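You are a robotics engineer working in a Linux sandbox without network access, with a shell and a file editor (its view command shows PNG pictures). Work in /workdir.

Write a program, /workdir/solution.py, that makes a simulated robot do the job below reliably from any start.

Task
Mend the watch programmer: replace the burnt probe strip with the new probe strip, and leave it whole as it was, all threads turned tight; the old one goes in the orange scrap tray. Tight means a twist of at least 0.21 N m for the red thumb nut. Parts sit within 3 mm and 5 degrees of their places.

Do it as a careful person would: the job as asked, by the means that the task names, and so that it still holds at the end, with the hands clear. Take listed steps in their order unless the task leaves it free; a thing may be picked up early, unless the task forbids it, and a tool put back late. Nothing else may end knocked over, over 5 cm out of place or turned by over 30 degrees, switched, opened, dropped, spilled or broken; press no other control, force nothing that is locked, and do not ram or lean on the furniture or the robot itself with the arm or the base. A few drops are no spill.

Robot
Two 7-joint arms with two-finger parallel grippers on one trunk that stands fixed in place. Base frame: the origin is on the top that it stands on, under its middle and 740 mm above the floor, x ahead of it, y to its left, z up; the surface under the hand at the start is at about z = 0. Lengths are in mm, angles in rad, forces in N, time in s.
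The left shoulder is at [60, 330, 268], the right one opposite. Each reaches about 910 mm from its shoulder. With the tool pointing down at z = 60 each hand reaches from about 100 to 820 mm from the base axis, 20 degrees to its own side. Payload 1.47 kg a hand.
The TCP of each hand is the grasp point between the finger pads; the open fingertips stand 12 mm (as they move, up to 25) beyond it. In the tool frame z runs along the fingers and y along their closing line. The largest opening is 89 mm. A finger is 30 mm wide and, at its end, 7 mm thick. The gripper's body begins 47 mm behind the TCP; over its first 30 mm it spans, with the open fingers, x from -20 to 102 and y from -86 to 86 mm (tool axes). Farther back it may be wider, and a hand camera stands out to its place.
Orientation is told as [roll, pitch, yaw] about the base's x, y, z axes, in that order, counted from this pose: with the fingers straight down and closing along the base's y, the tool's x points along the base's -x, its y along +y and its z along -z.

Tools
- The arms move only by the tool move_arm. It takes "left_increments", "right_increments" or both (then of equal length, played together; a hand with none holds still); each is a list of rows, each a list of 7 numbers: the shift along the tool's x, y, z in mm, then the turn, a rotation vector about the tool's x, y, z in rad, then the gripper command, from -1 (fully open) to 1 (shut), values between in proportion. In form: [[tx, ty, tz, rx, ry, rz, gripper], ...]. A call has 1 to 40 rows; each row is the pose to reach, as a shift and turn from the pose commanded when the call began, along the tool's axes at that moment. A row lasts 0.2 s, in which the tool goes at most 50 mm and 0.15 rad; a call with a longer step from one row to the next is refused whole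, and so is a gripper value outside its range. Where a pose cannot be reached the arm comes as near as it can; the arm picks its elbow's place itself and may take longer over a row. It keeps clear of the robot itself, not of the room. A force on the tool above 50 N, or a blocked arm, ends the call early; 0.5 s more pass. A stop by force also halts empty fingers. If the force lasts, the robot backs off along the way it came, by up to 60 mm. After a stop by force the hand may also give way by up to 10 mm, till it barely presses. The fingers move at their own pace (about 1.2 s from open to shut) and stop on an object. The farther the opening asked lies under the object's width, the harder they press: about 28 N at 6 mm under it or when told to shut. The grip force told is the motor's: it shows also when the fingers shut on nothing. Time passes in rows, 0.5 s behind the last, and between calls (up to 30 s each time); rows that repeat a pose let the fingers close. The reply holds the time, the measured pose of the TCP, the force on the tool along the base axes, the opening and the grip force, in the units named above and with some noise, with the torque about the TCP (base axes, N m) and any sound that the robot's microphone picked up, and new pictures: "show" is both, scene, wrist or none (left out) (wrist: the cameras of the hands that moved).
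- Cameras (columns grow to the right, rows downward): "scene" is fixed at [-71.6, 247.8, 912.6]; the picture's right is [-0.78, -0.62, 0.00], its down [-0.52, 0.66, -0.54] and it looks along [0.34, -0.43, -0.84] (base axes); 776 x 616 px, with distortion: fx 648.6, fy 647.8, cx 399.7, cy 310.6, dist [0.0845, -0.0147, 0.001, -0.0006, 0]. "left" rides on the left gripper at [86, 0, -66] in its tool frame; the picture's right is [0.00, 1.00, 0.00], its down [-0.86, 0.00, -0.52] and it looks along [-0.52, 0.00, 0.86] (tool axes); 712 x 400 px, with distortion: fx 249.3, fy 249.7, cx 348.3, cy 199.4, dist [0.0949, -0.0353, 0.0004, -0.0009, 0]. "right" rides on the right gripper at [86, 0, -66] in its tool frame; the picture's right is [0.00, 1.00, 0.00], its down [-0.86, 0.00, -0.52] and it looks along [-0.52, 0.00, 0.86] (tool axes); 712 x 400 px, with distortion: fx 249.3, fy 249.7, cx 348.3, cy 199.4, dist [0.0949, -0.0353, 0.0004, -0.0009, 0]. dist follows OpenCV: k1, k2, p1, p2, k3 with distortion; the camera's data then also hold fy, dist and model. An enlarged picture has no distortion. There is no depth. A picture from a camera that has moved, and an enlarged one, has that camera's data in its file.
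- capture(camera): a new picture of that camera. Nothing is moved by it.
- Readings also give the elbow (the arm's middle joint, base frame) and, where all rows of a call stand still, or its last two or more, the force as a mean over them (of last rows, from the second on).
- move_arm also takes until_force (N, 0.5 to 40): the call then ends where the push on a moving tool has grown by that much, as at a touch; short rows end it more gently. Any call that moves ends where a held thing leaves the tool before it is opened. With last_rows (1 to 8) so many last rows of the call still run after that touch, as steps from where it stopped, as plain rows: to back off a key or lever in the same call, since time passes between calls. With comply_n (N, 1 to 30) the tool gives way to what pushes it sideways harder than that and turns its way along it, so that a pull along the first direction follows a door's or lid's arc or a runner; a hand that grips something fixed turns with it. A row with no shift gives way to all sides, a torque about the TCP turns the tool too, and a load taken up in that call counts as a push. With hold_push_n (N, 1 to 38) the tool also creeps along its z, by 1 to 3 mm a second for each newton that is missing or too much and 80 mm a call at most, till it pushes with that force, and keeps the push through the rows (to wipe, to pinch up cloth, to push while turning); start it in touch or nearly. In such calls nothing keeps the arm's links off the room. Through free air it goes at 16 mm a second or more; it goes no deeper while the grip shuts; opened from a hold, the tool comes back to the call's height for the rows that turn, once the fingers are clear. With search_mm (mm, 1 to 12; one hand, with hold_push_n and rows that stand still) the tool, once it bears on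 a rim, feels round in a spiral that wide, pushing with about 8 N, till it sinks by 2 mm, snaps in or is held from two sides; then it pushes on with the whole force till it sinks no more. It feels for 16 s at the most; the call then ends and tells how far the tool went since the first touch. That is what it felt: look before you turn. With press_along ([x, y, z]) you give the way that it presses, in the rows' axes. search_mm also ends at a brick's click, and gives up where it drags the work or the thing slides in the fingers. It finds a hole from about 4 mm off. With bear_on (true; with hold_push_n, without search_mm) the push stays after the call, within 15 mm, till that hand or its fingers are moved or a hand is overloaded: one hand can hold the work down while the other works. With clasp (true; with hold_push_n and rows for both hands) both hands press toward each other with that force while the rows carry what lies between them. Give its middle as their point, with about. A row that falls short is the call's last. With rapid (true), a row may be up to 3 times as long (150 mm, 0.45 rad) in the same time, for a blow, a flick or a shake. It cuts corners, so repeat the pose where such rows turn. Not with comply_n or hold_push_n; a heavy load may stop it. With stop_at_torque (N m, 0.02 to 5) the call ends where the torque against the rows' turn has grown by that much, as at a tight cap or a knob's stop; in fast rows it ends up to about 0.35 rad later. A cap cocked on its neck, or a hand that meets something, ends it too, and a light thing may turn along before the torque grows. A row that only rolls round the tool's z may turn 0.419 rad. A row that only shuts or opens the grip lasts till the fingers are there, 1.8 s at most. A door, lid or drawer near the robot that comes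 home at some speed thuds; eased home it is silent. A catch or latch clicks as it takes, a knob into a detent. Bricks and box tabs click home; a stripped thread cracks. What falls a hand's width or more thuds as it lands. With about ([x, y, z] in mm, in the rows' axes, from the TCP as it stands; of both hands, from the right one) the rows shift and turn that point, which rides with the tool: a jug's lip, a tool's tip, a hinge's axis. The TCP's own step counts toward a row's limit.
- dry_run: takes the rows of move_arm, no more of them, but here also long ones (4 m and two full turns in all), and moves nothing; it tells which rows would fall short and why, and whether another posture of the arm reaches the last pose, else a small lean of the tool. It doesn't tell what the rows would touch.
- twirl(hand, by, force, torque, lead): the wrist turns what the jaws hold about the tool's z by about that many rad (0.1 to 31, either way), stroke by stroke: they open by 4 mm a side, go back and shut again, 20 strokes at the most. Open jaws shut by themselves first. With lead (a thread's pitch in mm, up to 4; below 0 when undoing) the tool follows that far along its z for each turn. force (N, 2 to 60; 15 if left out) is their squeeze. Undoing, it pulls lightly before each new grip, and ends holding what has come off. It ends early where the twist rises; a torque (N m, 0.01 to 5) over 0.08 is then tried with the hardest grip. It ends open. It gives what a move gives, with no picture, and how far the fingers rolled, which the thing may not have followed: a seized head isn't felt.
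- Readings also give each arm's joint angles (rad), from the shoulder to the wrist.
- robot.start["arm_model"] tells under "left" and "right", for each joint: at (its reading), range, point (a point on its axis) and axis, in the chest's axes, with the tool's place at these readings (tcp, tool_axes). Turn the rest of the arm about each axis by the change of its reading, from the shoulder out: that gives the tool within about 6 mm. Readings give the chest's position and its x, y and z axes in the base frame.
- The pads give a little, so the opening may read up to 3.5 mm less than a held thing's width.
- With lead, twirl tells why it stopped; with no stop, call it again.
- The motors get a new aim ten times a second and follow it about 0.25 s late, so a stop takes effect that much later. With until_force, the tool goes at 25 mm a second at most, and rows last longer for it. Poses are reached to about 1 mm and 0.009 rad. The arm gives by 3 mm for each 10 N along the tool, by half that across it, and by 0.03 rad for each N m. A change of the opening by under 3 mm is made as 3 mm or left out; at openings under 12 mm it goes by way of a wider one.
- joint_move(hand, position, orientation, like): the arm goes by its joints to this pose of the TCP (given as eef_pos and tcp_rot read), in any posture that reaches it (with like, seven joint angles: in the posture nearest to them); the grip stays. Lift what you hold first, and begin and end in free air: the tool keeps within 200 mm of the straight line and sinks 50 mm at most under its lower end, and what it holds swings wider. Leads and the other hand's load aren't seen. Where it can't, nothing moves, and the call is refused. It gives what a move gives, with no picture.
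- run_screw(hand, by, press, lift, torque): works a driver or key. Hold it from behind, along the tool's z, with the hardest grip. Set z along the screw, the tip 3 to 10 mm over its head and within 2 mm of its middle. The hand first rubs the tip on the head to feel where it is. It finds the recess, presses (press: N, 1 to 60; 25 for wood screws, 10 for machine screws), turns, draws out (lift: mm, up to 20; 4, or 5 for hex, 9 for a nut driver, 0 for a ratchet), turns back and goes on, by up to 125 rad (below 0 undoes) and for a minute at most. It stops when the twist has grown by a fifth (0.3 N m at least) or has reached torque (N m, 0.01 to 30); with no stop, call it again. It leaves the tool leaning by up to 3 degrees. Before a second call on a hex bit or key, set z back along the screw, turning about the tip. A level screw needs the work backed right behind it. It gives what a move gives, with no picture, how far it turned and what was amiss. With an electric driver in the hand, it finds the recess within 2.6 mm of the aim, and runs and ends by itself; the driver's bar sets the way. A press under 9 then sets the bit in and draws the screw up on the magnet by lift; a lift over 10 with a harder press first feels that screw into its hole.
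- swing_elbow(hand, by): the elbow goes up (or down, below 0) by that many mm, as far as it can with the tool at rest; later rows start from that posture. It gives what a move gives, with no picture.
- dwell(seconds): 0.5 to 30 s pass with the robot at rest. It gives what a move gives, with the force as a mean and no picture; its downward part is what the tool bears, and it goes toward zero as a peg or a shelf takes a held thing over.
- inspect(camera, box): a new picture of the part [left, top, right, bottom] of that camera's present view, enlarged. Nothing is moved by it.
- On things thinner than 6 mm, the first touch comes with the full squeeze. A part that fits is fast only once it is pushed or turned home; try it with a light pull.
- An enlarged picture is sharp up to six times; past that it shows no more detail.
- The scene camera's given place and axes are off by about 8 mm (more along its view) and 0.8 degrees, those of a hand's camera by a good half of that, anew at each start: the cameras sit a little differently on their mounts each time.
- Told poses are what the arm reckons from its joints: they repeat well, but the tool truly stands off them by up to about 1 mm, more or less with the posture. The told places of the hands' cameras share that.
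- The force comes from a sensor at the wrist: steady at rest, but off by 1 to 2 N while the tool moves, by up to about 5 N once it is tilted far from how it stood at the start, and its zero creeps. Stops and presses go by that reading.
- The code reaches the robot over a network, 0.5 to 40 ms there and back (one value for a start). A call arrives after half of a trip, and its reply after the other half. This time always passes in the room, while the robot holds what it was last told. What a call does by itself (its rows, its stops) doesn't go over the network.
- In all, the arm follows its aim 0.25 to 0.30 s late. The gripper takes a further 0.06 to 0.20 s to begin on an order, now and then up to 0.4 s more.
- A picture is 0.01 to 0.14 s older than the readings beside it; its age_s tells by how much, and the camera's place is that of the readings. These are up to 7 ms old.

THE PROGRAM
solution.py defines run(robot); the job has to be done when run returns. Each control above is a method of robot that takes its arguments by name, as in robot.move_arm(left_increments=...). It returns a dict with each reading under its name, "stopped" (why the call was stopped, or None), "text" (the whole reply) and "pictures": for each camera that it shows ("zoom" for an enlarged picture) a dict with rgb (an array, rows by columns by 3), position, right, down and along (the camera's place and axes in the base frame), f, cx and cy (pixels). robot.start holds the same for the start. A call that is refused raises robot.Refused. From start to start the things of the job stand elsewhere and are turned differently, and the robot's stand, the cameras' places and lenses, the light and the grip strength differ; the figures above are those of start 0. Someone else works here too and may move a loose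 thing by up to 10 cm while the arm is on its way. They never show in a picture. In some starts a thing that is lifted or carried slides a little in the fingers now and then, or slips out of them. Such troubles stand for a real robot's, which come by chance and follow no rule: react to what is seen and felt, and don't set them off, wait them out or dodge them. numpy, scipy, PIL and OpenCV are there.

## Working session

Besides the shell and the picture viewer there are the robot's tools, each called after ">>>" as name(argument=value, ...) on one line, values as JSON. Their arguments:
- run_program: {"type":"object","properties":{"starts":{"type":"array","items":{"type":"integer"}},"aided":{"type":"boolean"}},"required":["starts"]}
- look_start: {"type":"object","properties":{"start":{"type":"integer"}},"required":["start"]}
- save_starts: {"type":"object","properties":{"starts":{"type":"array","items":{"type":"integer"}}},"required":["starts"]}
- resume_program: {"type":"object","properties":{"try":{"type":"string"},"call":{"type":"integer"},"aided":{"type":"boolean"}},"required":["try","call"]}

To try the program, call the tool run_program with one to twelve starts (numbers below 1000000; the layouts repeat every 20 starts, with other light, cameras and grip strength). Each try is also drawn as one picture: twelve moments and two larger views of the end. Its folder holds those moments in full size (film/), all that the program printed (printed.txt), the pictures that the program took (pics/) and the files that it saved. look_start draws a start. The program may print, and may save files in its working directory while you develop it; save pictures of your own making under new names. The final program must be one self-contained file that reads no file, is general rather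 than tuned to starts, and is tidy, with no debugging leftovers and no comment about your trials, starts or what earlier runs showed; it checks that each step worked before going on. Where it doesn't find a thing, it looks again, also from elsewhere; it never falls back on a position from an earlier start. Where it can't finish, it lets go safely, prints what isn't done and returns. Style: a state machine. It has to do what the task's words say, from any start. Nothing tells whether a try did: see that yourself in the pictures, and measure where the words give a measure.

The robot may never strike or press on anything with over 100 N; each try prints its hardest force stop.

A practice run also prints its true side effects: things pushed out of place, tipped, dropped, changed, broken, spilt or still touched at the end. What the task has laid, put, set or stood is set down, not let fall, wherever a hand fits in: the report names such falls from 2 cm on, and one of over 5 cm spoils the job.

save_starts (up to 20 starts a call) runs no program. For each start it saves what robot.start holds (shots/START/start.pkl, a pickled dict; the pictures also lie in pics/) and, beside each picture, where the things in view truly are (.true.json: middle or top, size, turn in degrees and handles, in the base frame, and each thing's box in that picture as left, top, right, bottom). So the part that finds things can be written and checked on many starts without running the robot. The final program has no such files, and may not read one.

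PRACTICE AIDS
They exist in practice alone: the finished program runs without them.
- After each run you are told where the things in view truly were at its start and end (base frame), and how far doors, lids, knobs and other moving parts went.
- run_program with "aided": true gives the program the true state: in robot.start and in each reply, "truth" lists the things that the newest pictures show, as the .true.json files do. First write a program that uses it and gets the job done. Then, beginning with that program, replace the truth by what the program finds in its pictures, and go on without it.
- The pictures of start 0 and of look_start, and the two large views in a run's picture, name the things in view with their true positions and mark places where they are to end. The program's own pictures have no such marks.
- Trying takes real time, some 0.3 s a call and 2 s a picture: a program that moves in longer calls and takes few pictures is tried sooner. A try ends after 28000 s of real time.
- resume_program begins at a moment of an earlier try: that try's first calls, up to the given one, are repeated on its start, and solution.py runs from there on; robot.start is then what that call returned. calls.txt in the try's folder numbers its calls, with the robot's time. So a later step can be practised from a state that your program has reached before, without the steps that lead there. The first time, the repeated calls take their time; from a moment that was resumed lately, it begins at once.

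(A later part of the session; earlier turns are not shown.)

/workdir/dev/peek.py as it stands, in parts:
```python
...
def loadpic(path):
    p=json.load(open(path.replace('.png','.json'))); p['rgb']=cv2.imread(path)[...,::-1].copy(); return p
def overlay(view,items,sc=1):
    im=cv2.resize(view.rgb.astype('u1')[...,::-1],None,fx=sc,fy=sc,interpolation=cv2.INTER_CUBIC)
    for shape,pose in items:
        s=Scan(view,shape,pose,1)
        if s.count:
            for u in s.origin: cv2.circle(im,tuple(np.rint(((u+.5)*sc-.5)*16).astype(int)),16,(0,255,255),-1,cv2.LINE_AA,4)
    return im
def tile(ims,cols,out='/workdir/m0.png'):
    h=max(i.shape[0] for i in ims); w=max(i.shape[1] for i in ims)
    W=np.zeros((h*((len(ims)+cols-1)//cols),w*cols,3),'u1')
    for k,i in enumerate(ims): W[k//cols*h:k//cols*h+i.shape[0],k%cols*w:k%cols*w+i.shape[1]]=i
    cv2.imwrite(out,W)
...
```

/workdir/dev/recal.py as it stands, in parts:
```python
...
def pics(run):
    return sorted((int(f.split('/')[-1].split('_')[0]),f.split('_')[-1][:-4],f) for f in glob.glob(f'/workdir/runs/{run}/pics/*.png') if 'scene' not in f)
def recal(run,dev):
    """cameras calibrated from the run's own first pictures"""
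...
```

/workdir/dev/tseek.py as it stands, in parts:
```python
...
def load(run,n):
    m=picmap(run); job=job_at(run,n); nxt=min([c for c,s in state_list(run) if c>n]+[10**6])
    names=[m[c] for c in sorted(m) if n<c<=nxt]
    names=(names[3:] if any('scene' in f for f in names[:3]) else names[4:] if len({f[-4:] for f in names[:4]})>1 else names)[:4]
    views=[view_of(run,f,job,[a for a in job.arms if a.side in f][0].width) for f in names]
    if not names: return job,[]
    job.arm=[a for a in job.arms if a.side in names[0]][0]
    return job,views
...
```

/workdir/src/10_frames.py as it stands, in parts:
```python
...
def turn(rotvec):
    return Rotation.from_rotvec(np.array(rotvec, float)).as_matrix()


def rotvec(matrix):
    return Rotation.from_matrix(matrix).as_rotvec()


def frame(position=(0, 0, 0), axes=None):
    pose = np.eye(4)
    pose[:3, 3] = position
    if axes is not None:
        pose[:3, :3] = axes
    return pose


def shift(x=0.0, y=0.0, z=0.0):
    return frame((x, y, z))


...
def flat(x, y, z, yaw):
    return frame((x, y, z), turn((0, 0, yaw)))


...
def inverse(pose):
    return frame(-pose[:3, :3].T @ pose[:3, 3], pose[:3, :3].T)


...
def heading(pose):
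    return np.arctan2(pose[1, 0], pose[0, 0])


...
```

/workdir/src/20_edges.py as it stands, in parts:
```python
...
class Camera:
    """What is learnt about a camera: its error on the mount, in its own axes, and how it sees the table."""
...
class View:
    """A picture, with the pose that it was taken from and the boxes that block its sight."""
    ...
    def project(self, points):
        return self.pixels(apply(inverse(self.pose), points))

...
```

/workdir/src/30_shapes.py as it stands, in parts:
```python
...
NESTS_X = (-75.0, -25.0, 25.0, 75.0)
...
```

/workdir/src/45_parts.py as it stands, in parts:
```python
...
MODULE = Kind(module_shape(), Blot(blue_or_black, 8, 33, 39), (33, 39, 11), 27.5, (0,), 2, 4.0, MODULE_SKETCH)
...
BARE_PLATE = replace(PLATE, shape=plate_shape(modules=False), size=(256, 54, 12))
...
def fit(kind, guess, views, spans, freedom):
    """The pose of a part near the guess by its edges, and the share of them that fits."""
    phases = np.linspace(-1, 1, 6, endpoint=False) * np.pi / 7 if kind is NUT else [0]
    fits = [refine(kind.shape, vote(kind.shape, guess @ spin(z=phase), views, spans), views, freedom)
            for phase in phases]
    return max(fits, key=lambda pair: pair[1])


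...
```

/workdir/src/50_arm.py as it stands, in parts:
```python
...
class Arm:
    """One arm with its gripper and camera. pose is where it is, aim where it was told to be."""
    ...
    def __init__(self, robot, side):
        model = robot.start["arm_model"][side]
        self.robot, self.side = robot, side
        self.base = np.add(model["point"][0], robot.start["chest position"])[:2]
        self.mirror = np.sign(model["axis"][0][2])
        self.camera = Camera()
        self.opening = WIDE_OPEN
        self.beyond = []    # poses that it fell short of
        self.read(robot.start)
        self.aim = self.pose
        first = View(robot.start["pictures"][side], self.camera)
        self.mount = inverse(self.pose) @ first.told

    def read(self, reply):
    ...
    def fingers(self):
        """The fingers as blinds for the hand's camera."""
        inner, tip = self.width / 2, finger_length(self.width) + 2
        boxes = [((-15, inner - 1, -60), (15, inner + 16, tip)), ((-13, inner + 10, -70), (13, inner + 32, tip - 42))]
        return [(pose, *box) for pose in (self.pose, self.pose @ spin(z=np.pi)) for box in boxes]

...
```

```bash
cd /workdir && cat src/60_planning.py; cat dev/peek.py dev/recal.py dev/debug.py dev/ed.py
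```

```text
# ---------------------------------------------------------------- room to move in

CARRY_FLOOR = 24.0
MARGIN = 9.0
PITCH_RANGE = (-0.25, 1.15)    # of a hand at the table
BASE_BOX, TRAY_BOX = ((-140, -55, 0), (140, 55, 35)), ((-130, -60, 0), (130, 60, 34))
HANDS_APART, STAND_OFF = 80.0, 120.0    # in a hand-over: along the part, and before they meet
OVERHAND = 18.0                         # how far the TCP is from the middle of a long part that has tipped over


def hand_balls(opening):
    """The hand as balls (x, y, z, radius) in the tool's frame."""
    half, tip = opening / 2, finger_length(opening)
    one_side = [(-7, half + 4, tip - 6, 6), (7, half + 4, tip - 6, 6), (0, half + 9, tip - 26, 16),
                (0, half + 16, -30, 22), (0, half + 18, -66, 24), (0, 35, -100, 42)]
    middle = [(84, 0, -68, 24), (55, 0, -95, 28), (0, 0, -70, 24), (0, 0, -150, 52), (0, 0, -210, 70), (0, 0, -270, 90)]
    return np.array(one_side + [(x, -y, z, r) for x, y, z, r in one_side] + middle, float)


def pitched(angle):
    """A tool pose that has a small part on the table between its pads, pitched by the angle with the camera rising."""
    height = 2 + 25 * np.cos(angle) + 15 * abs(np.sin(angle))
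    return shift(-16 * np.sin(angle), 0, height) @ spin(x=np.pi) @ spin(y=angle)


def load_balls(kind, held):
    points = apply(held, kind.underside)
    return np.column_stack([points, np.zeros(len(points))])


def clearance(poses, balls, obstacles):
    """For each pose, the least gap between the balls and the obstacles (pose, low, high, rounding)."""
    centres = (poses[:, :3, :3] @ balls[:, :3].T + poses[:, :3, 3:]).transpose(1, 0, 2).astype(np.float32)
    gaps = np.full(centres.shape[1:], np.inf, np.float32)
    for pose, low, high, rounding in obstacles:
        back = inverse(pose @ shift(*np.add(low, high) / 2)).astype(np.float32)
        local = np.tensordot(back[:3, :3], centres, 1) + back[:3, 3, None, None]
        outside = np.maximum(np.abs(local) - np.subtract(high, low).astype(np.float32)[:, None, None] / 2, 0)
        gaps = np.minimum(gaps, np.sqrt((outside ** 2).sum(0)) - rounding)
    return (gaps - balls[:, 3]).min(1)


def lowest_free(poses, floor, balls, obstacles):
    """How far each pose has to be raised, from floor on, for the balls to clear the obstacles; infinite if in vain."""
    need = np.full(len(poses), np.inf)
    for z in np.r_[np.arange(floor, floor + 130, 6.0), np.arange(floor + 130, 420, 20.0)]:
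        left = np.flatnonzero(np.isinf(need))
        if len(left):
            need[left[clearance(raised(poses[left], z), balls, obstacles) > MARGIN]] = z
    return need


def nearest_reach(z):
    """How near to its own base a hand gets with its fingers down."""
    return np.interp(z, (25, 60, 120), (185, 172, 155))


class Room:
    """What stands on the table, and which poses and ways are good for the arms."""

    def __init__(self, arms, parts):
        self.arms, self.parts = arms, parts
        self.device = self.tray = self.leaflet = None
        self.chart = Chart()
        self.bare = self.inland = None
        self.walls = []
        self.taken = []      # boxes on the table, each with the only part that may still be put there

    def other(self, arm):
        return self.arms[arm is self.arms[0]]

    def place_under(self, pose):
        for place, centre, half in ((Place.SEAT, self.device, (139, 54)), (Place.TRAY, self.tray, (130, 60))):
            if np.all(np.abs((inverse(centre) @ pose)[:2, 3]) < half):
                return place
        return Place.TABLE

    def map_table(self, views):
        """Note how far each cell is from anything that isn't bare table, and from the table's outline."""
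        bare = np.any([self.chart.paint(view, brown, 0) > 0.5 for view in views], 0)
        bare = ndimage.binary_opening(ndimage.binary_closing(bare, border_value=1), iterations=3)
        labels, _ = ndimage.label(bare)
        table = labels == np.bincount(labels[bare]).argmax()
        outline = cv2.fillConvexPoly(np.zeros(bare.shape, np.uint8),
                                     cv2.convexHull(cv2.findNonZero(table.astype(np.uint8))), 1)
        self.bare, self.inland = (ndimage.distance_transform_edt(mask) * self.chart.cell for mask in (table, outline))
        right, back, _ = np.percentile(apply(inverse(self.device), self.chart.points[table]), 99.8, axis=0)
        self.walls = [(self.device, low, np.add(low, 4000), 0) for low in ((right, -2000, -2000), (-2000, back, -2000))]

    def fixtures(self):
        """The leaflet, the camera stand, the arms' columns and the walls behind and to the right of the table."""
        half = LEAFLET_WIDTH / 2 + 6
        boxes = [(self.leaflet @ spin(x=LEAFLET_LEAN), (-half, 0, -170), (half, LEAFLET_SLOPE + 10, 0), 5),
                 (frame(), (0, 0, 0), (0, 0, 700), 48), (frame(), (0, 0, 150), (0, 0, 200), 70)]
        for arm in self.arms:
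            boxes += [(shift(*arm.base), (0, 0, 0), (0, 0, 300), 48), (shift(*arm.base), (0, 0, 270), (0, 0, 300), 85)]
        return boxes + self.walls

    def things(self, but=None, at=None):
        """The low things, but for one part and for what makes up the place that the hand is at."""
        passed = [but]
        if at is Place.SEAT and but.carrier:
            passed, at = [but, but.carrier], None
        elif at in (Place.SEAT, Place.TRAY):
            passed += [part for part in self.parts if part.place is at]
        boxes = [(part.pose, *part.kind.box, 0) for part in self.parts if part not in passed and part.pose is not None]
        if at is not Place.SEAT:
            boxes += [(self.device, *BASE_BOX, 0), (self.device, (-160, -9, 0), (160, 9, 9), 0)]
            boxes += [(self.device, (x - 9, -9, 0), (x + 9, 9, STUD_TOP), 0) for x in (-STUD_X, STUD_X)]
        return boxes + (hollow(self.tray, *TRAY_BOX, 3) if at is Place.TRAY else [(self.tray, *TRAY_BOX, 0)])

    def blinds(self, but=None, at=None):
        return [box[:3] for box in self.fixtures()[:1] + self.walls + self.things(but, at)]

    def volume(self, centre, views, part):
        """The space round a place that a part is sought in."""
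        others = self.fixtures() + [(each.pose @ each.kind.lie(each.lean), *solid) for each in self.parts
                                    if each is not part and each.pose is not None for solid in each.kind.shape.solids]
        return Volume(centre, views, others + [(self.device, *BASE_BOX)] + hollow(self.tray, *TRAY_BOX, 10),
                      others + hollow(self.device, *BASE_BOX, 2) + hollow(self.tray, *TRAY_BOX, 17))

    def likelihood(self, kind, stance, lean):
        """How well a way to lie agrees with what is under the part."""
        feet = apply(stance, kind.underside)
        on_base = is_within(feet * (1, 1, 0) + UP, [(self.device, (-134, -50, 0), (134, 50, 35))])
        gaps = feet[:, 2] - 35 * on_base
        is_sunk, is_afloat = gaps.min() < -4 - 0.3 * np.ptp(feet[:, 2]), gaps.min() > 6 and not on_base.any()
        return (0.8 if lean else 1.0) * (0.3 if is_sunk else 0.6 if is_afloat else 1.0)

    def cramp(self, arm, poses):
        """How near the elbow comes to a wall, or the hand to the other shoulder: from 0 for clear to 1 for touching."""
        from_wall = clearance(arm.elbow(poses), np.zeros((1, 4)), self.walls)
        from_shoulder = np.linalg.norm((poses @ shift(z=-90))[:, :3, 3] - np.r_[self.other(arm).base, SHOULDER], axis=1)
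        return np.maximum(ramp(from_wall, 145, 115), ramp(from_shoulder, 220, 195))

    def strain(self, arm, poses, opening, obstacles):
        """How awkward each pose is for the arm; infinite where it is out of reach or the hand has no room."""
        places = (poses @ shift(z=-WRIST))[:, :2, 3]
        other = self.other(arm)
        reach, roll = np.linalg.norm(places - arm.base, axis=1), np.abs(arm.roll(poses))
        from_other, from_stand = np.linalg.norm(places - other.base, axis=1), np.linalg.norm(places, axis=1)
        gap, cramp = clearance(poses, hand_balls(opening), obstacles), self.cramp(arm, poses)
        cost = (4 * ramp(reach, 260, 150) ** 2 + 3 * ramp(reach, 480, 700) ** 2 + 2 * ramp(roll, 1.5, 2.7) ** 2
                + 4 * ramp(from_other, 290, 160) ** 2 + 3 * ramp(from_stand, 190, 110) ** 2 + 3 * ramp(gap, 25, 0) ** 2)
        for pose in arm.beyond:
            cost += 6 * ((np.linalg.norm(poses[:, :3, 3] - pose[:3, 3], axis=1) < 60) & (poses[:, :2, 1] @ pose[:2, 1] > 0.8))
        possible = ((reach > nearest_reach(poses[:, 2, 3])) & (reach < 700) & (roll < 2.7)
                    & (places[:, 0] > 60) & (from_other > 160) & (from_stand > 110) & (gap > 1))
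        return np.where(possible & (cramp < 1), cost + 3 * cramp, np.inf)

    def route(self, arm, start, goal, balls, but=None):
        """The lowest and shortest way from start to goal: what it costs, and its waypoints. None if there is none."""
        rolls, chord = (arm.roll(start), arm.roll(goal)), (goal - start)[:2, 3]
        shares = np.linspace(0, 1, int(max(apart(start, goal) / 22, abs(rolls[1] - rolls[0]) / 0.14)) + 2)
        ways = []
        for bulge, delay in itertools.product((0, -0.2, 0.2, -0.45, 0.45), (1.0, 2.5, 0.4)):
            spokes = (start[:2, 3] - arm.base + np.outer(shares, chord)
                      + np.outer(bulge * np.sin(np.pi * shares), (-chord[1], chord[0])))
            reach = np.linalg.norm(spokes, axis=1)
            least, most = (np.interp(shares, (0, 0.3, 0.7, 1), (reach[0], limit, limit, reach[-1])) for limit in (210, 600))
            spokes *= (np.clip(reach, least, most) / reach)[:, None]
            azimuths = np.arctan2(spokes[:, 1], spokes[:, 0]) + rolls[0] + (rolls[1] - rolls[0]) * shares ** delay
            ways.append([downward(*place, 0, azimuth) for place, azimuth in zip(arm.base + spokes, azimuths)])
        ways, depth = np.array(ways), (balls[:, 2] + balls[:, 3]).max()
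        floor = np.interp(shares, (0, 1), (start[2, 3], goal[2, 3])) if but is None else goal[2, 3] * (shares == 1)
        fixtures = [(*box[:3], box[3] + min(clearance(np.array([start, goal]), balls, [box]).min() - MARGIN - 2, 0))
                    for box in self.fixtures()]    # the way may be as close to them as its ends are
        need = lowest_free(ways.reshape(-1, 4, 4), CARRY_FLOOR + depth, balls, fixtures + self.things(but))
        need = ndimage.maximum_filter1d(need.reshape(len(ways), -1), 3, axis=1)
        need = np.maximum(need, np.maximum(floor, min(start[2, 3], goal[2, 3])))
        ways[:, :, 2, 3] = np.minimum(np.maximum.accumulate(need, 1), np.maximum.accumulate(need[:, ::-1], 1)[:, ::-1])
        ways = ways[np.isfinite(need).all(1)]
        if not len(ways):
            return None
        strides = np.linalg.norm(np.diff(ways[:, :, :3, 3], axis=1), axis=2) + 150 * np.linalg.norm(np.diff(ways[:, :, :2, 0], axis=1), axis=2) / 2
        costs = (strides * (ways[:, 1:, 2, 3] - depth + 30)).sum(1) / 20000 + [self.cramp(arm, way).sum() for way in ways]
        return costs.min(), [*ways[costs.argmin()], goal]

    def parking(self, arm, part, held, start):
        """Poses of the part on bare table with room round it, and what each costs from the tool's start."""
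        places = self.chart.points[::4, ::4].reshape(-1, 3)
        places = places[(self.chart.at(self.bare, places) > 30) & (self.chart.at(self.inland, places) > 90)
                        & (np.linalg.norm(places - start[:3, 3], axis=1) < 480)]
        poses = np.repeat([spin(z=heading(self.device) + yaw) for yaw in np.arange(16) * np.pi / 8], len(places), 0)
        poses[:, :3, 3] = np.tile(places, (16, 1))
        load = load_balls(part.kind, frame())
        feet = np.einsum("nij,mj->nmi", poses[:, :3, :3], load[:, :3]) + poses[:, None, :3, 3]
        poses = poses[self.chart.at(self.bare, feet).min(1) > 14]
        obstacles = self.fixtures() + self.things(part) + [box for owner, box in self.taken if owner is not part]
        elbow_room = clearance(poses, load, obstacles)
        poses, elbow_room = poses[elbow_room > 26], elbow_room[elbow_room > 26]
        tools = poses @ inverse(held)
        way = np.linalg.norm(tools[:, :2, 3] - start[:2, 3], axis=1) + 80 * np.abs(arm.roll(tools) - arm.roll(start))
        behind = apply(inverse(self.leaflet), poses[:, :3, 3])[:, 1]
        cost = self.strain(arm, tools, part.opening, obstacles) + ramp(elbow_room, 50, 25) + 3 * ramp(behind, -60, 60)
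        if part.kind.is_small and part.lean:
            cost += self.strain(arm, poses @ pitched(PITCH_RANGE[0]), part.opening, obstacles) + np.abs(arm.roll(poses))
        return poses, cost + way / 250

    def drags(self, arm, part):
        """The best way to draw a part into the open with the fingertips on its top: what it costs, and two poses."""
        kind, stance = part.kind, part.pose
        top = apply(kind.lie(part.lean), list(itertools.product(*zip(*kind.box))))[:, 2].max()
        things = self.things(part, Place.TRAY)
        beside = self.fixtures() + [box for box in things if apply(box[0], box[2])[2] > stance[2, 3] + 4]
        feet = np.array([stance @ shift(*foot) @ shift(z=5) for foot in kind.underside])
        is_on_edge = kind.breadth(part.lean) < kind.size[1]    # then it would only rock when drawn sideways
        best = (np.inf, None, None)
        for direction in heading(stance) + np.linspace(0, 2 * np.pi, 2 if is_on_edge else 12, endpoint=False):
            pulls = np.array([shift(far * np.cos(direction), far * np.sin(direction)) for far in (0, 25, 50)])
            gaps = np.array([np.minimum(clearance(pull @ feet, np.zeros((1, 4)), beside), 40) for pull in pulls])
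            if gaps.min() < gaps[0].min() - 3:
                continue
            for x, azimuth in itertools.product((0, 0.35, -0.35), heading(stance) + np.arange(8) * np.pi / 4):
                tools = pulls @ downward(*apply(stance, (x * kind.size[0] * (not kind.is_small), 0, top + 27)), azimuth)
                cost = self.strain(arm, tools, 0, self.fixtures() + things).max() + 5 * abs(x) - gaps[-1].mean() / 2
                best = min(best, (cost, tools[0], tools[-1]), key=lambda way: way[0])
        return best

    def meeting(self, giver, grip, load, part):
        """The giver's pose for a hand-over between the arms, where grip is the taker's pose in its tool's frame.

        Both tools tilt alike, each with its wrist toward its own arm.
        """
        obstacles = self.fixtures() + self.things(part)
        offers = np.array([flat(x, 0, z, 0) @ spin(x=np.pi + giver.mirror * np.pi / 4)
                           for x in (340, 400, 460) for z in range(100, 400, 40)])
        offers = offers[clearance(offers, load, obstacles) > 30]
        cost = offers[:, 2, 3] / 100 + sum(self.strain(arm, poses @ shift(z=back), WIDE_OPEN, obstacles)
                                           for arm, poses in ((giver, offers), (self.other(giver), offers @ grip))
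                                           for back in (0, -STAND_OFF))
        if np.isinf(cost.min()):
            raise OutOfReach("there is no room for a hand-over")
        return offers[cost.argmin()]
"""Offline access to a run: job states, pictures, overlays."""
import glob, io, json, pickle, sys, types
for _f in sorted(glob.glob('/workdir/src/*.py')): exec(open(_f).read())
np.set_printoptions(precision=2,suppress=True,linewidth=180)
def loadpic(path):
    p=json.load(open(path.replace('.png','.json'))); p['rgb']=cv2.imread(path)[...,::-1].copy(); return p
def overlay(view,items,sc=1):
    im=cv2.resize(view.rgb.astype('u1')[...,::-1],None,fx=sc,fy=sc,interpolation=cv2.INTER_CUBIC)
    for shape,pose in items:
        s=Scan(view,shape,pose,1)
        if s.count:
            for u in s.origin: cv2.circle(im,tuple(np.rint(((u+.5)*sc-.5)*16).astype(int)),16,(0,255,255),-1,cv2.LINE_AA,4)
    return im
def tile(ims,cols,out='/workdir/m0.png'):
    h=max(i.shape[0] for i in ims); w=max(i.shape[1] for i in ims)
    W=np.zeros((h*((len(ims)+cols-1)//cols),w*cols,3),'u1')
    for k,i in enumerate(ims): W[k//cols*h:k//cols*h+i.shape[0],k%cols*w:k%cols*w+i.shape[1]]=i
    cv2.imwrite(out,W)
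def ortho(view,pose,xr,yr,z,res):
    X,Y=np.meshgrid(np.arange(xr[0],xr[1],res),np.arange(yr[1],yr[0],-res))
    return view.sample(view.rgb,view.project(apply(pose,np.dstack([X,Y,X*0+z])))).astype('u1')[...,::-1].copy()
def states(run): return pickle.load(open(f'/workdir/runs/{run}/states.pkl','rb'))
def job_at(run,n):
    st=states(run); n=max(k for k in st if k<=n); globals()['BIG']=st.get(-1,{})
    class U(pickle.Unpickler):
        def persistent_load(s,k): return None if k=='R' else eval(k,globals())
        def find_class(s,m,name): return globals()[name] if name in globals() and not m.startswith('numpy') else super().find_class(m,name)
    return U(io.BytesIO(st[n])).load()[0]
def view_of(run,name,job,width=None):
    side=name.split('_')[1]
    arm=[a for a in job.arms if a.side==side]
    v=View(loadpic(f'/workdir/runs/{run}/pics/{name}.png'), arm[0].camera if arm else Camera())
    if arm:
        axes=np.column_stack([(0,1,0),(-.857,0,-.516),(-.516,0,.857)])
        v.tool=v.told@inverse(frame((86,0,-66),turn(rotvec(axes))))
        if width:
            a=types.SimpleNamespace(width=width,pose=v.tool); v.blinds=Arm.fingers(a)
    return v
def picmap(run):
    calls=[l.split() for l in open(f'/workdir/runs/{run}/calls.txt')]
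    caps=[int(c[0]) for c in calls if c[-1]=='capture']
    fs=[f.split('/')[-1][:-4] for f in sorted(glob.glob(f'/workdir/runs/{run}/pics/*.png'),key=lambda f:int(f.split('/')[-1].split('_')[0])) if '/000_' not in f]
    caps=caps[len(caps)-len(fs):]
    return dict(zip(caps,fs))
def held_view(run,c,m):
    job=job_at(run,c); arm=job.arm
    v=View(loadpic(f'/workdir/runs/{run}/pics/{m[c]}.png'),arm.camera,arm.fingers()); return job,v
import re
def state_list(run): return [(int(a),b) for a,b in re.findall(r'^\[(\d+) \d+s\] (\w+)',open(f'/workdir/runs/{run}/log.txt').read(),re.M)]
exec(open('/workdir/dev/peek.py').read())
def pics(run):
    return sorted((int(f.split('/')[-1].split('_')[0]),f.split('_')[-1][:-4],f) for f in glob.glob(f'/workdir/runs/{run}/pics/*.png') if 'scene' not in f)
def recal(run,dev):
    """cameras calibrated from the run's own first pictures"""
    ps=pics(run); cams={}
    for side in ('left','right'):
        cam=Camera(); mine=[f for n,s,f in ps if s==side]
        cam.table=table_colour(View(loadpic(mine[1]),cam))
        views=[View(loadpic(f),cam) for f in mine[3:7]]
        pose,share=calibrate(views,dev,cam); print(side,share,cam.error,pose[:3,3]); cams[side]=cam
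    return cams


# ======== development wrapper
import pickle, io, time
np.set_printoptions(precision=2, suppress=True, linewidth=200)
RESUME = None
BIG = {}
STOP = None
class Counting:
    def __init__(s, r): s.__dict__.update(r=r, n=0, clock=0, truth=[], last=None)
    def __getattr__(s, k):
        v = getattr(s.r, k)
        if k in ("start", "Refused"): return v
        def f(**kw):
            s.n += 1
            rep = v(**kw); s.clock = rep.get("clock", s.clock)
            if rep.get("truth"):
                for t in rep["truth"]:
                    if t["name"] in ("leaflet", "orange scrap tray") and "centre" in t:
                        o = s.__dict__.setdefault("was", {}).get(t["name"], t["centre"]); s.was[t["name"]] = t["centre"]
                        if np.linalg.norm(np.subtract(o, t["centre"])) > 3: print("   !! MOVED", s.n, t["name"], o, t["centre"])
                s.truth = rep["truth"]
            t = rep.get("text", "")
            for l in t.split("\n"):
                if "sound" in l or "out of reach" in l or ("fall short" in l): print("   !!", s.n, l[:170])
            if rep.get("stopped") and "as was asked" not in rep["stopped"]: print("   !!", s.n, rep["stopped"][:150], *[(rep[a + "_elbow"], rep[a + "_joint angles"]) for a in ("left", "right") if "blocked" in rep["stopped"] and a in rep["stopped"]])
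            return rep
        return f
_fit = fit
def fit(kind, guess, views, spans, freedom):
    p, sh = _fit(kind, guess, views, spans, freedom)
    d = inverse(guess) @ p
    print("   fit %.2f" % sh, d[:3, 3].round(1), (1000 * rotvec(d[:3, :3])).round().astype(int), "at", p[:3, 3].round(1))
    return p, sh
_cal = calibrate
def calibrate(views, guess, camera):
    p, sh = _cal(views, guess, camera)
    print("   cal %.2f n=%d" % (sh, len(views)), camera.error[:3], (1000 * camera.error[3:]).round(), p[:2, 3], "%.4f" % heading(p))
    return p, sh
_tighten = Wrench.turn
def _turn(self, angle, step=0.4, **stops):
    r0 = self.arm.roll(self.arm.aim); s = _tighten(self, angle, step, **stops)
    LOG.append(f"{self.arm.roll(self.arm.aim) - r0:.2f}:{self.arm.torque[2]:.2f}:{np.linalg.norm(self.arm.force[:2]):.0f}" if abs(angle) > 0.06 else f"{self.arm.torque[2]:.2f}")
    return s
LOG = []
Wrench.turn = _turn
_ch = Job.check_hold
def _check(self):
    h0 = self.held.copy()
    try: _ch(self)
    finally:
        d = inverse(h0) @ self.held; p = self.arm.pose @ self.held
        c = apply(p, (0, 0, {BAR: 9, PLATE: 5.7, STRIP: 10, BURNT_STRIP: 10, NUT: 9.5, MODULE: 5.5, BARE_PLATE: 5.7}[self.part.kind]))
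        t = true_of(self, tname(self.part), c)
        s = f"   hold d {d[:3, 3].round(1)} {(1000 * rotvec(d[:3, :3])).round().astype(int)}"
        if t: s += f" | true-est {((np.array(t['centre']) - c) @ self.arm.pose[:3, :3]).round(1)} span {t['foot_top_z'][1] - t['foot_top_z'][0]:.0f} est tilt {1000 * tilt(p):.0f}"
        print(s)
Job.check_hold = _check
KINDS = dict(NUT=NUT, BAR=BAR, PLATE=PLATE, STRIP=STRIP, BURNT_STRIP=BURNT_STRIP, MODULE=MODULE, BARE_PLATE=BARE_PLATE)
def run(robot):
    import sys, traceback
    out = sys.stdout; sys.stdout = open("log.txt", "w", buffering=1)
    try: _run(robot)
    except Exception: traceback.print_exc(file=sys.stdout)
    finally:
        sys.stdout.close(); sys.stdout = out
        L = [l.strip()[:110] for l in open("log.txt") if any(k in l for k in ("Setback", "MOVED", "Error", "SUMMARY"))]
        print("\n".join(L[-2:]))
def _run(robot):
    R = Counting(robot)
    class P(pickle.Pickler):
        def persistent_id(s, o):
            if o is R: return "R"
            if isinstance(o, Kind): return [k for k, v in KINDS.items() if v is o][0]
            if isinstance(o, enum.Enum): return type(o).__name__ + "." + o.name
            if isinstance(o, View): return "None"
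            if isinstance(o, Chart): return "Chart()"
            if isinstance(o, np.ndarray) and o.size > 20000:
                BIG.setdefault(hash(o.tobytes()), o); return f"BIG[{hash(o.tobytes())}]"
            if isinstance(o, type) and o.__module__ == Job.__module__: return o.__name__
    class U(pickle.Unpickler):
        def persistent_load(s, k): return R if k == "R" else eval(k)
    saved = {-1: BIG}
    if RESUME:
        found = []
        for name, call in RESUME:
            old = pickle.load(open(f"/workdir/runs/{name}/states.pkl", "rb")); BIG.update(old.get(-1, {}))
            job, state = U(io.BytesIO(old[call])).load(); del old
            miss = sum(np.linalg.norm(a.pose[:3, 3] - robot.start[a.side + "_eef_pos"]) for a in job.arms)
            found.append((miss, name, call, job, state))
        miss, name, R.n, job, state = min(found, key=lambda f: f[0]); del found
        print("resumed", name, R.n, "miss", round(miss, 1))
        if "prepare" in globals(): state = prepare(job, state) or state
    else:
        job, state = Job(R), State.SURVEY
    try:
        while state is not State.END:
            b = io.BytesIO(); P(b).dump((job, state)); saved[R.n] = b.getvalue()
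            extra = ""
            if state is State.SIGHT:
                extra = f"{job.arm.side} tool {inverse(job.held)[:2, 3].round()} roll {job.arm.roll(job.pose_for(job.arm) @ inverse(job.held)):.1f} -> {job.target.name} {job.goal[:2, 3].round()} {np.degrees(heading(job.goal)):.0f} roll {job.arm.roll(job.goal @ inverse(job.held)):.1f}"
            if state not in (State.NEXT, State.PLAN): print(f"[{R.n} {R.clock:.0f}s] {state.name} {job.part.name if job.part and state is State.SIGHT else ''} {extra}")
            if STOP and STOP(job, state): break
            state = job.advance(state)
            if LOG: print("   turns", " ".join(LOG)); LOG.clear()
        print("SUMMARY calls", R.n, "clock", round(R.clock), "MB", __import__("resource").getrusage(0).ru_maxrss // 1000, "left", [str(s) for s in job.steps][:1])
    finally:
        pickle.dump(saved, open("states.pkl", "wb"))
def tname(part): return "watch module" if part.carrier else part.name.replace("left ", "").replace("right ", "")
def true_of(job, name, near):
    c=[t for t in job.robot.truth if name in t["name"] and "centre" in t]
    return min(c,key=lambda t:np.linalg.norm(np.array(t["centre"])-near)) if c else None
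def sub(p,a,b,n=1):
    s=open(p).read(); assert s.count(a)>=1,(p,a); s=s.replace(a,b) if n==0 else s.replace(a,b,n); open(p,'w').write(s)
def between(p,start,end,new):
    s=open(p).read(); i=s.index(start); j=s.index(end,i+1); open(p,'w').write(s[:i]+new+s[j:])
J='/workdir/src/70_job.py'; A='/workdir/src/50_arm.py'; W='/workdir/src/55_wrench.py'; G='/workdir/src/60_planning.py'; P='/workdir/src/45_parts.py'; S='/workdir/src/30_shapes.py'; C='/workdir/src/40_colours.py'; E='/workdir/src/20_edges.py'; F='/workdir/src/10_frames.py'; H='/workdir/src/00_header.py'; D='/workdir/dev/debug.py'
```

```bash
cd /workdir && cat runs/050_start104/printed.txt | head -40; echo ------; cat runs/050_start108/printed.txt | head -40; ls /tmp/*.pkl; ls runs/050_start104/pics | grep png | sed -n 55,90p | tr '\n' ' '
```

```text
Done: left thumb nut on the table.
Done: right thumb nut on the table.
Done: clamp bar on the table.
Done: nest plate on the table.
Done: burnt probe strip in the scrap tray.
Done: new probe strip in its seat.
Setback in CARRY: it slipped out of the left hand
Setback in SEARCH: the watch module 1 is nowhere to be seen
Setback in SEARCH: the watch module 1 is nowhere to be seen
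Setback in SEARCH: the watch module 1 is nowhere to be seen
Setback in SEARCH: the watch module 1 is nowhere to be seen
Setback in SEARCH: the watch module 1 is nowhere to be seen
Setback in SEARCH: the watch module 1 is nowhere to be seen
Setback in DRAG: no hand gets at the watch module 1
Not done: watch module 1 on the table.
Not done: watch module 1 in its seat.
Not done: nest plate in its seat.
Not done: clamp bar in its seat.
Not done: left thumb nut in its seat.
Not done: right thumb nut in its seat.
Not done: right thumb nut turned up to 0.12 N m.
Not done: left thumb nut turned up to 0.12 N m.
Not done: right thumb nut turned up to 0.35 N m.
Not done: left thumb nut turned up to 0.35 N m.
------
Done: left thumb nut on the table.
Done: right thumb nut on the table.
Setback in LIFT: it slipped out of the left hand
Done: clamp bar on the table.
Done: nest plate on the table.
Setback in CARRY: it slipped out of the right hand
Setback in SEARCH: the watch module 3 is nowhere to be seen
Setback in SEARCH: the watch module 4 is nowhere to be seen
Setback in PICK_UP: the fingers don't have the watch module 1
Setback in PICK_UP: stopped in row 1 (left hand): the force on the tool passed its limit at 50 N (the readings are from after the stop); the commanded pose is now the measured one
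Setback in SEARCH: the watch module 1 is nowhere to be seen
Setback in SEARCH: the watch module 1 is nowhere to be seen
Setback in SEARCH: the watch module 1 is nowhere to be seen
Not done: watch module 1 on the table.
Not done: watch module 3 on the table.
Not done: watch module 4 on the table.
Not done: watch module 1 in its seat.
Not done: watch module 3 in its seat.
Not done: watch module 4 in its seat.
Not done: burnt probe strip in the scrap tray.
Not done: new probe strip in its seat.
Not done: nest plate in its seat.
Not done: clamp bar in its seat.
Not done: left thumb nut in its seat.
Not done: right thumb nut in its seat.
Not done: right thumb nut turned up to 0.12 N m.
Not done: left thumb nut turned up to 0.12 N m.
Not done: right thumb nut turned up to 0.35 N m.
Not done: left thumb nut turned up to 0.35 N m.
/tmp/cams.pkl
/tmp/cams104.pkl
262_left.png 268_left.png 271_left.png 273_left.png 276_left.png 282_left.png 285_left.png 287_left.png 295_left.png 297_left.png 302_right.png 304_right.png 308_left.png 310_left.png 312_left.png 314_left.png 318_left.png 320_left.png 322_left.png 324_left.png 327_left.png 329_left.png 332_left.png 334_left.png 339_left.png 341_left.png 345_right.png 347_right.png 352_right.png 354_right.png 356_right.png 358_right.png 362_right.png 364_right.png 366_right.png 368_right.png 
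```

```bash
cd /workdir && grep -l "nest 0" runs/*/log.txt | while read f; do echo $f; grep -n "COUNT\|nest 0" $f | head -24; done 2>/dev/null | head -150
```

```text
runs/038_start27/log.txt
122:[193 395s] COUNT  
125:   nest 0.73 [-0.64 -0.77  0.98] [ 0.01 -0.    0.01]
127:   nest 0.78 [-0.46 -0.07  1.04] [0.03 0.01 0.01]
129:   nest 0.77 [-0.51 -0.37  0.85] [0.03 0.01 0.01]
131:   nest 0.79 [-0.71 -0.45  0.82] [ 0.01  0.01 -0.01]
runs/041_start2/log.txt
100:[296 705s] COUNT  
103:   nest 0.75 [-0.06 -0.23  0.55] [ 0.03  0.02 -0.02]
105:   nest 0.86 [0.47 0.15 0.89] [ 0.02 -0.   -0.  ]
107:   nest 0.81 [ 0.29 -0.01  0.7 ] [ 0.01 -0.   -0.  ]
109:   nest 0.85 [0.5  0.27 0.68] [ 0.01 -0.02  0.01]
runs/043_start8/log.txt
28:[167 356s] COUNT  
31:   nest 0.52 [-2.04 -2.3  -0.01] [-0.04  0.    0.01]
33:   nest 0.82 [0.36 0.27 1.14] [ 0.01 -0.02 -0.01]
35:   nest 0.83 [-0.23  0.11  1.05] [ 0. -0. -0.]
37:   nest 0.43 [0.19 1.95 0.81] [ 0.03 -0.01  0.03]
runs/044_start8/log.txt
29:[167 356s] COUNT  
32:   nest 0.53 [-1.74 -2.33  0.32] [-0.04  0.01 -0.01]
34:   nest 0.84 [0.55 0.31 1.18] [ 0.01 -0.03 -0.01]
36:   nest 0.83 [-0.17  0.15  1.15] [ 0.01 -0.   -0.  ]
38:   nest 0.46 [0.23 1.98 1.04] [ 0.03 -0.02  0.03]
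156:[306 659s] COUNT  
159:   nest 0.74 [-0.1   1.24  0.91] [ 0.02  0.   -0.01]
161:   nest 0.83 [0.66 0.2  1.15] [ 0.02 -0.03 -0.01]
163:   nest 0.86 [0.23 0.03 0.92] [ 0.01 -0.01 -0.01]
165:   nest 0.90 [-0.47 -0.17  0.93] [ 0.   -0.   -0.01]
runs/045_start10/log.txt
87:[309 703s] COUNT  
90:   nest 0.45 [ 0.91  0.27 -0.72] [ 0.02 -0.01 -0.01]
92:   nest 0.47 [-2.05  2.06  1.72] [-0.02  0.03 -0.  ]
94:   nest 0.45 [ 2.31  0.03 -0.32] [0.02 0.   0.  ]
96:   nest 0.33 [ 1.12  0.13 -0.3 ] [0.02 0.07 0.  ]
runs/046_start0/log.txt
156:[310 761s] COUNT  
159:   nest 0.69 [ 0.39 -0.4   1.04] [ 0.01 -0.03 -0.  ]
161:   nest 0.77 [ 0.44 -0.21  1.19] [ 0.01 -0.04 -0.  ]
163:   nest 0.75 [ 0.14 -0.    1.19] [0.02 0.01 0.  ]
165:   nest 0.70 [ 0.2  -0.2   1.03] [ 0.   -0.01  0.01]
runs/049_start1/log.txt
56:[237 461s] COUNT  
59:   nest 0.39 [0.67 0.2  0.28] [ 0.02 -0.02 -0.  ]
61:   nest 0.39 [-1.47  0.32  0.45] [ 0.02 -0.01  0.03]
63:   nest 0.33 [ 1.22 -1.77  0.09] [ 0.02  0.01 -0.04]
65:   nest 0.44 [-0.64 -0.26  0.33] [-0.03  0.02 -0.  ]
```

```bash
cd /workdir && cat > /tmp/c1.py <<'EOF'
exec(open('/workdir/dev/recal.py').read())
for run,f,rng in (('050_start104','/tmp/cams104.pkl',(300,345)),('050_start108','/tmp/cams.pkl',(270,300))):
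    cams=pickle.load(open(f,'rb'))
    print(run,cams)
    for n,s,p in pics(run):
        if rng[0]<=n<=rng[1]:
            j=json.load(open(p.replace('.png','.json'))); print(n,s,np.round(j['position']),np.round(j['along'],2))
EOF
python3 /tmp/c1.py
```

```text
050_start104 {'left': (array([1.08, 8.32, 0.17, 0.  , 0.01, 0.  ]), array([105.79,  91.  ,  76.35], dtype=float32)), 'right': (array([-0.12,  0.16, -7.61,  0.01, -0.  , -0.  ]), array([114.68, 101.66,  87.37], dtype=float32))}
302 right [ 323. -330.  575.] [-0.14  0.   -0.99]
304 right [ 294. -331.  586.] [ 0.14  0.   -0.99]
308 left [ 67.  85. 296.] [ 0.51 -0.09 -0.86]
310 left [124. -16. 255.] [ 0.18  0.49 -0.85]
312 left [284.  -7. 295.] [-0.45  0.26 -0.86]
314 left [251. 182. 256.] [-0.33 -0.4  -0.86]
318 left [ 13. 129. 295.] [ 0.52 -0.05 -0.85]
320 left [124. -29. 256.] [ 0.13  0.5  -0.86]
322 left [298.  53. 295.] [-0.47  0.22 -0.85]
324 left [246. 238. 255.] [-0.29 -0.43 -0.86]
327 left [ 64. 139. 295.] [ 0.51  0.12 -0.85]
329 left [218.  24. 255.] [-0.03  0.52 -0.85]
332 left [358. 156. 296.] [-0.51  0.06 -0.86]
334 left [251. 316. 256.] [-0.14 -0.5  -0.86]
339 left [328. 330. 675.] [-0.14  0.   -0.99]
341 left [299. 331. 687.] [ 0.14 -0.   -0.99]
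345 right [ 323. -330.  676.] [-0.14  0.   -0.99]
050_start108 {'left': (array([ 0.08,  2.24, -2.92, -0.  ,  0.  ,  0.  ]), array([98.74, 85.34, 73.64], dtype=float32)), 'right': (array([-1.57,  2.56,  8.87,  0.  ,  0.  ,  0.  ]), array([120.65, 105.35,  93.78], dtype=float32))}
270 right [ 341. -139.  297.] [-0.22  0.47 -0.85]
272 right [420.  33. 257.] [-0.5  -0.14 -0.85]
274 right [263. 139. 298.] [ 0.06 -0.51 -0.86]
276 right [133.   4. 257.] [ 0.51 -0.03 -0.86]
282 left [361. 312. 297.] [ 0.08  0.51 -0.86]
284 left [523. 410. 257.] [-0.49  0.17 -0.86]
286 left [455. 586. 297.] [-0.25 -0.45 -0.85]
288 left [270. 548. 257.] [ 0.41 -0.32 -0.85]
292 left [365. 379. 298.] [-0.03  0.52 -0.86]
294 left [502. 508. 257.] [-0.52  0.06 -0.85]
296 left [399. 666. 297.] [-0.15 -0.5  -0.86]
298 left [225. 591. 258.] [ 0.46 -0.23 -0.86]
```

```bash
cd /workdir && cat > /tmp/c2.py <<'EOF'
exec(open('/workdir/dev/recal.py').read())
def load(run,f,ns,side):
    cams=pickle.load(open(f,'rb')); cam=Camera(); cam.error,cam.table=cams[side]
    vs=[]
    for n in ns:
        v=View(loadpic(f'/workdir/runs/{run}/pics/{n}_{side}.png'),cam)
        axes=np.column_stack([(0,1,0),(-.857,0,-.516),(-.516,0,.857)])
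        tool=v.told@inverse(frame((86,0,-66),turn(rotvec(axes))))
        v.blinds=Arm.fingers(types.SimpleNamespace(width=76,pose=tool)); vs.append(v)
    return vs
CASES=[('050_start104','/tmp/cams104.pkl',(318,320,322,324),'left',flat(163,113,0,np.radians(-128))),
 ('050_start108','/tmp/cams.pkl',(282,284,286,288),'left',flat(384,456,0,np.radians(-67.7)))]
if __name__=='__main__':
  ims=[]
  for run,f,ns,side,g in CASES:
    vs=load(run,f,ns,side)
    pose,share=fit(BARE_PLATE,g,vs,(6,6,0,0,0,0.04),(2,2,0,0,0,0.02)); print(run,share,pose[:3,3],np.degrees(heading(pose)))
    pz,share=fit(BARE_PLATE,pose,vs,(1.5,1.5,3,0,0,0.0),(2,2,3,0.02,0.02,0.02)); print(' free',share,pz[:3,3],rotvec((inverse(pose)@pz)[:3,:3]))
    for x in NESTS_X:
        seat=pose@shift(x,0,8)
        seen,share=fit(MODULE,seat,vs,(1.5,1.5,0,0,0,0),(2,2,2,.1,.1,.1)); off=inverse(seat)@seen
        print('  ',round(share,2),off[:3,3],rotvec(off[:3,:3]))
    for v in vs:
        im=overlay(v,[(MODULE.shape,pose@shift(x,0,8)) for x in NESTS_X],3); c=(v.project(pose[:3,3])*3).astype(int)
        ims.append(cv2.getRectSubPix(im,(800,440),(float(c[0]),float(c[1]))))
  tile(ims,2)
EOF
python3 /tmp/c2.py
```

```text
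050_start104 0.6598217042297005 [161.24 114.76   0.  ] -128.82265365354374
 free 0.6411971287434393 [161.4  114.87   0.46] [-0. -0.  0.]
   0.87 [0.9  0.6  2.19] [ 0.    0.   -0.02]
   0.82 [ 1.02 -0.66  1.83] [-0.   -0.02 -0.  ]
   0.87 [ 0.72 -0.3   1.79] [ 0.02  0.02 -0.02]
   0.79 [-0.38  0.63  1.94] [ 0.02 -0.01  0.  ]
050_start108 0.6270149178529765 [384.42 456.41  -0.  ] -67.7266098049427
 free 0.576107149277881 [384.47 456.73   0.95] [-0.01 -0.    0.  ]
   0.81 [1.06 0.02 2.19] [-0.02 -0.04  0.01]
   0.69 [ 1.78  1.6  -1.  ] [ 0.01 -0.01  0.  ]
   0.75 [-0.3   0.56  1.89] [-0.02 -0.02 -0.  ]
   0.84 [-0.98  0.59  2.15] [-0.03  0.03  0.  ]
```

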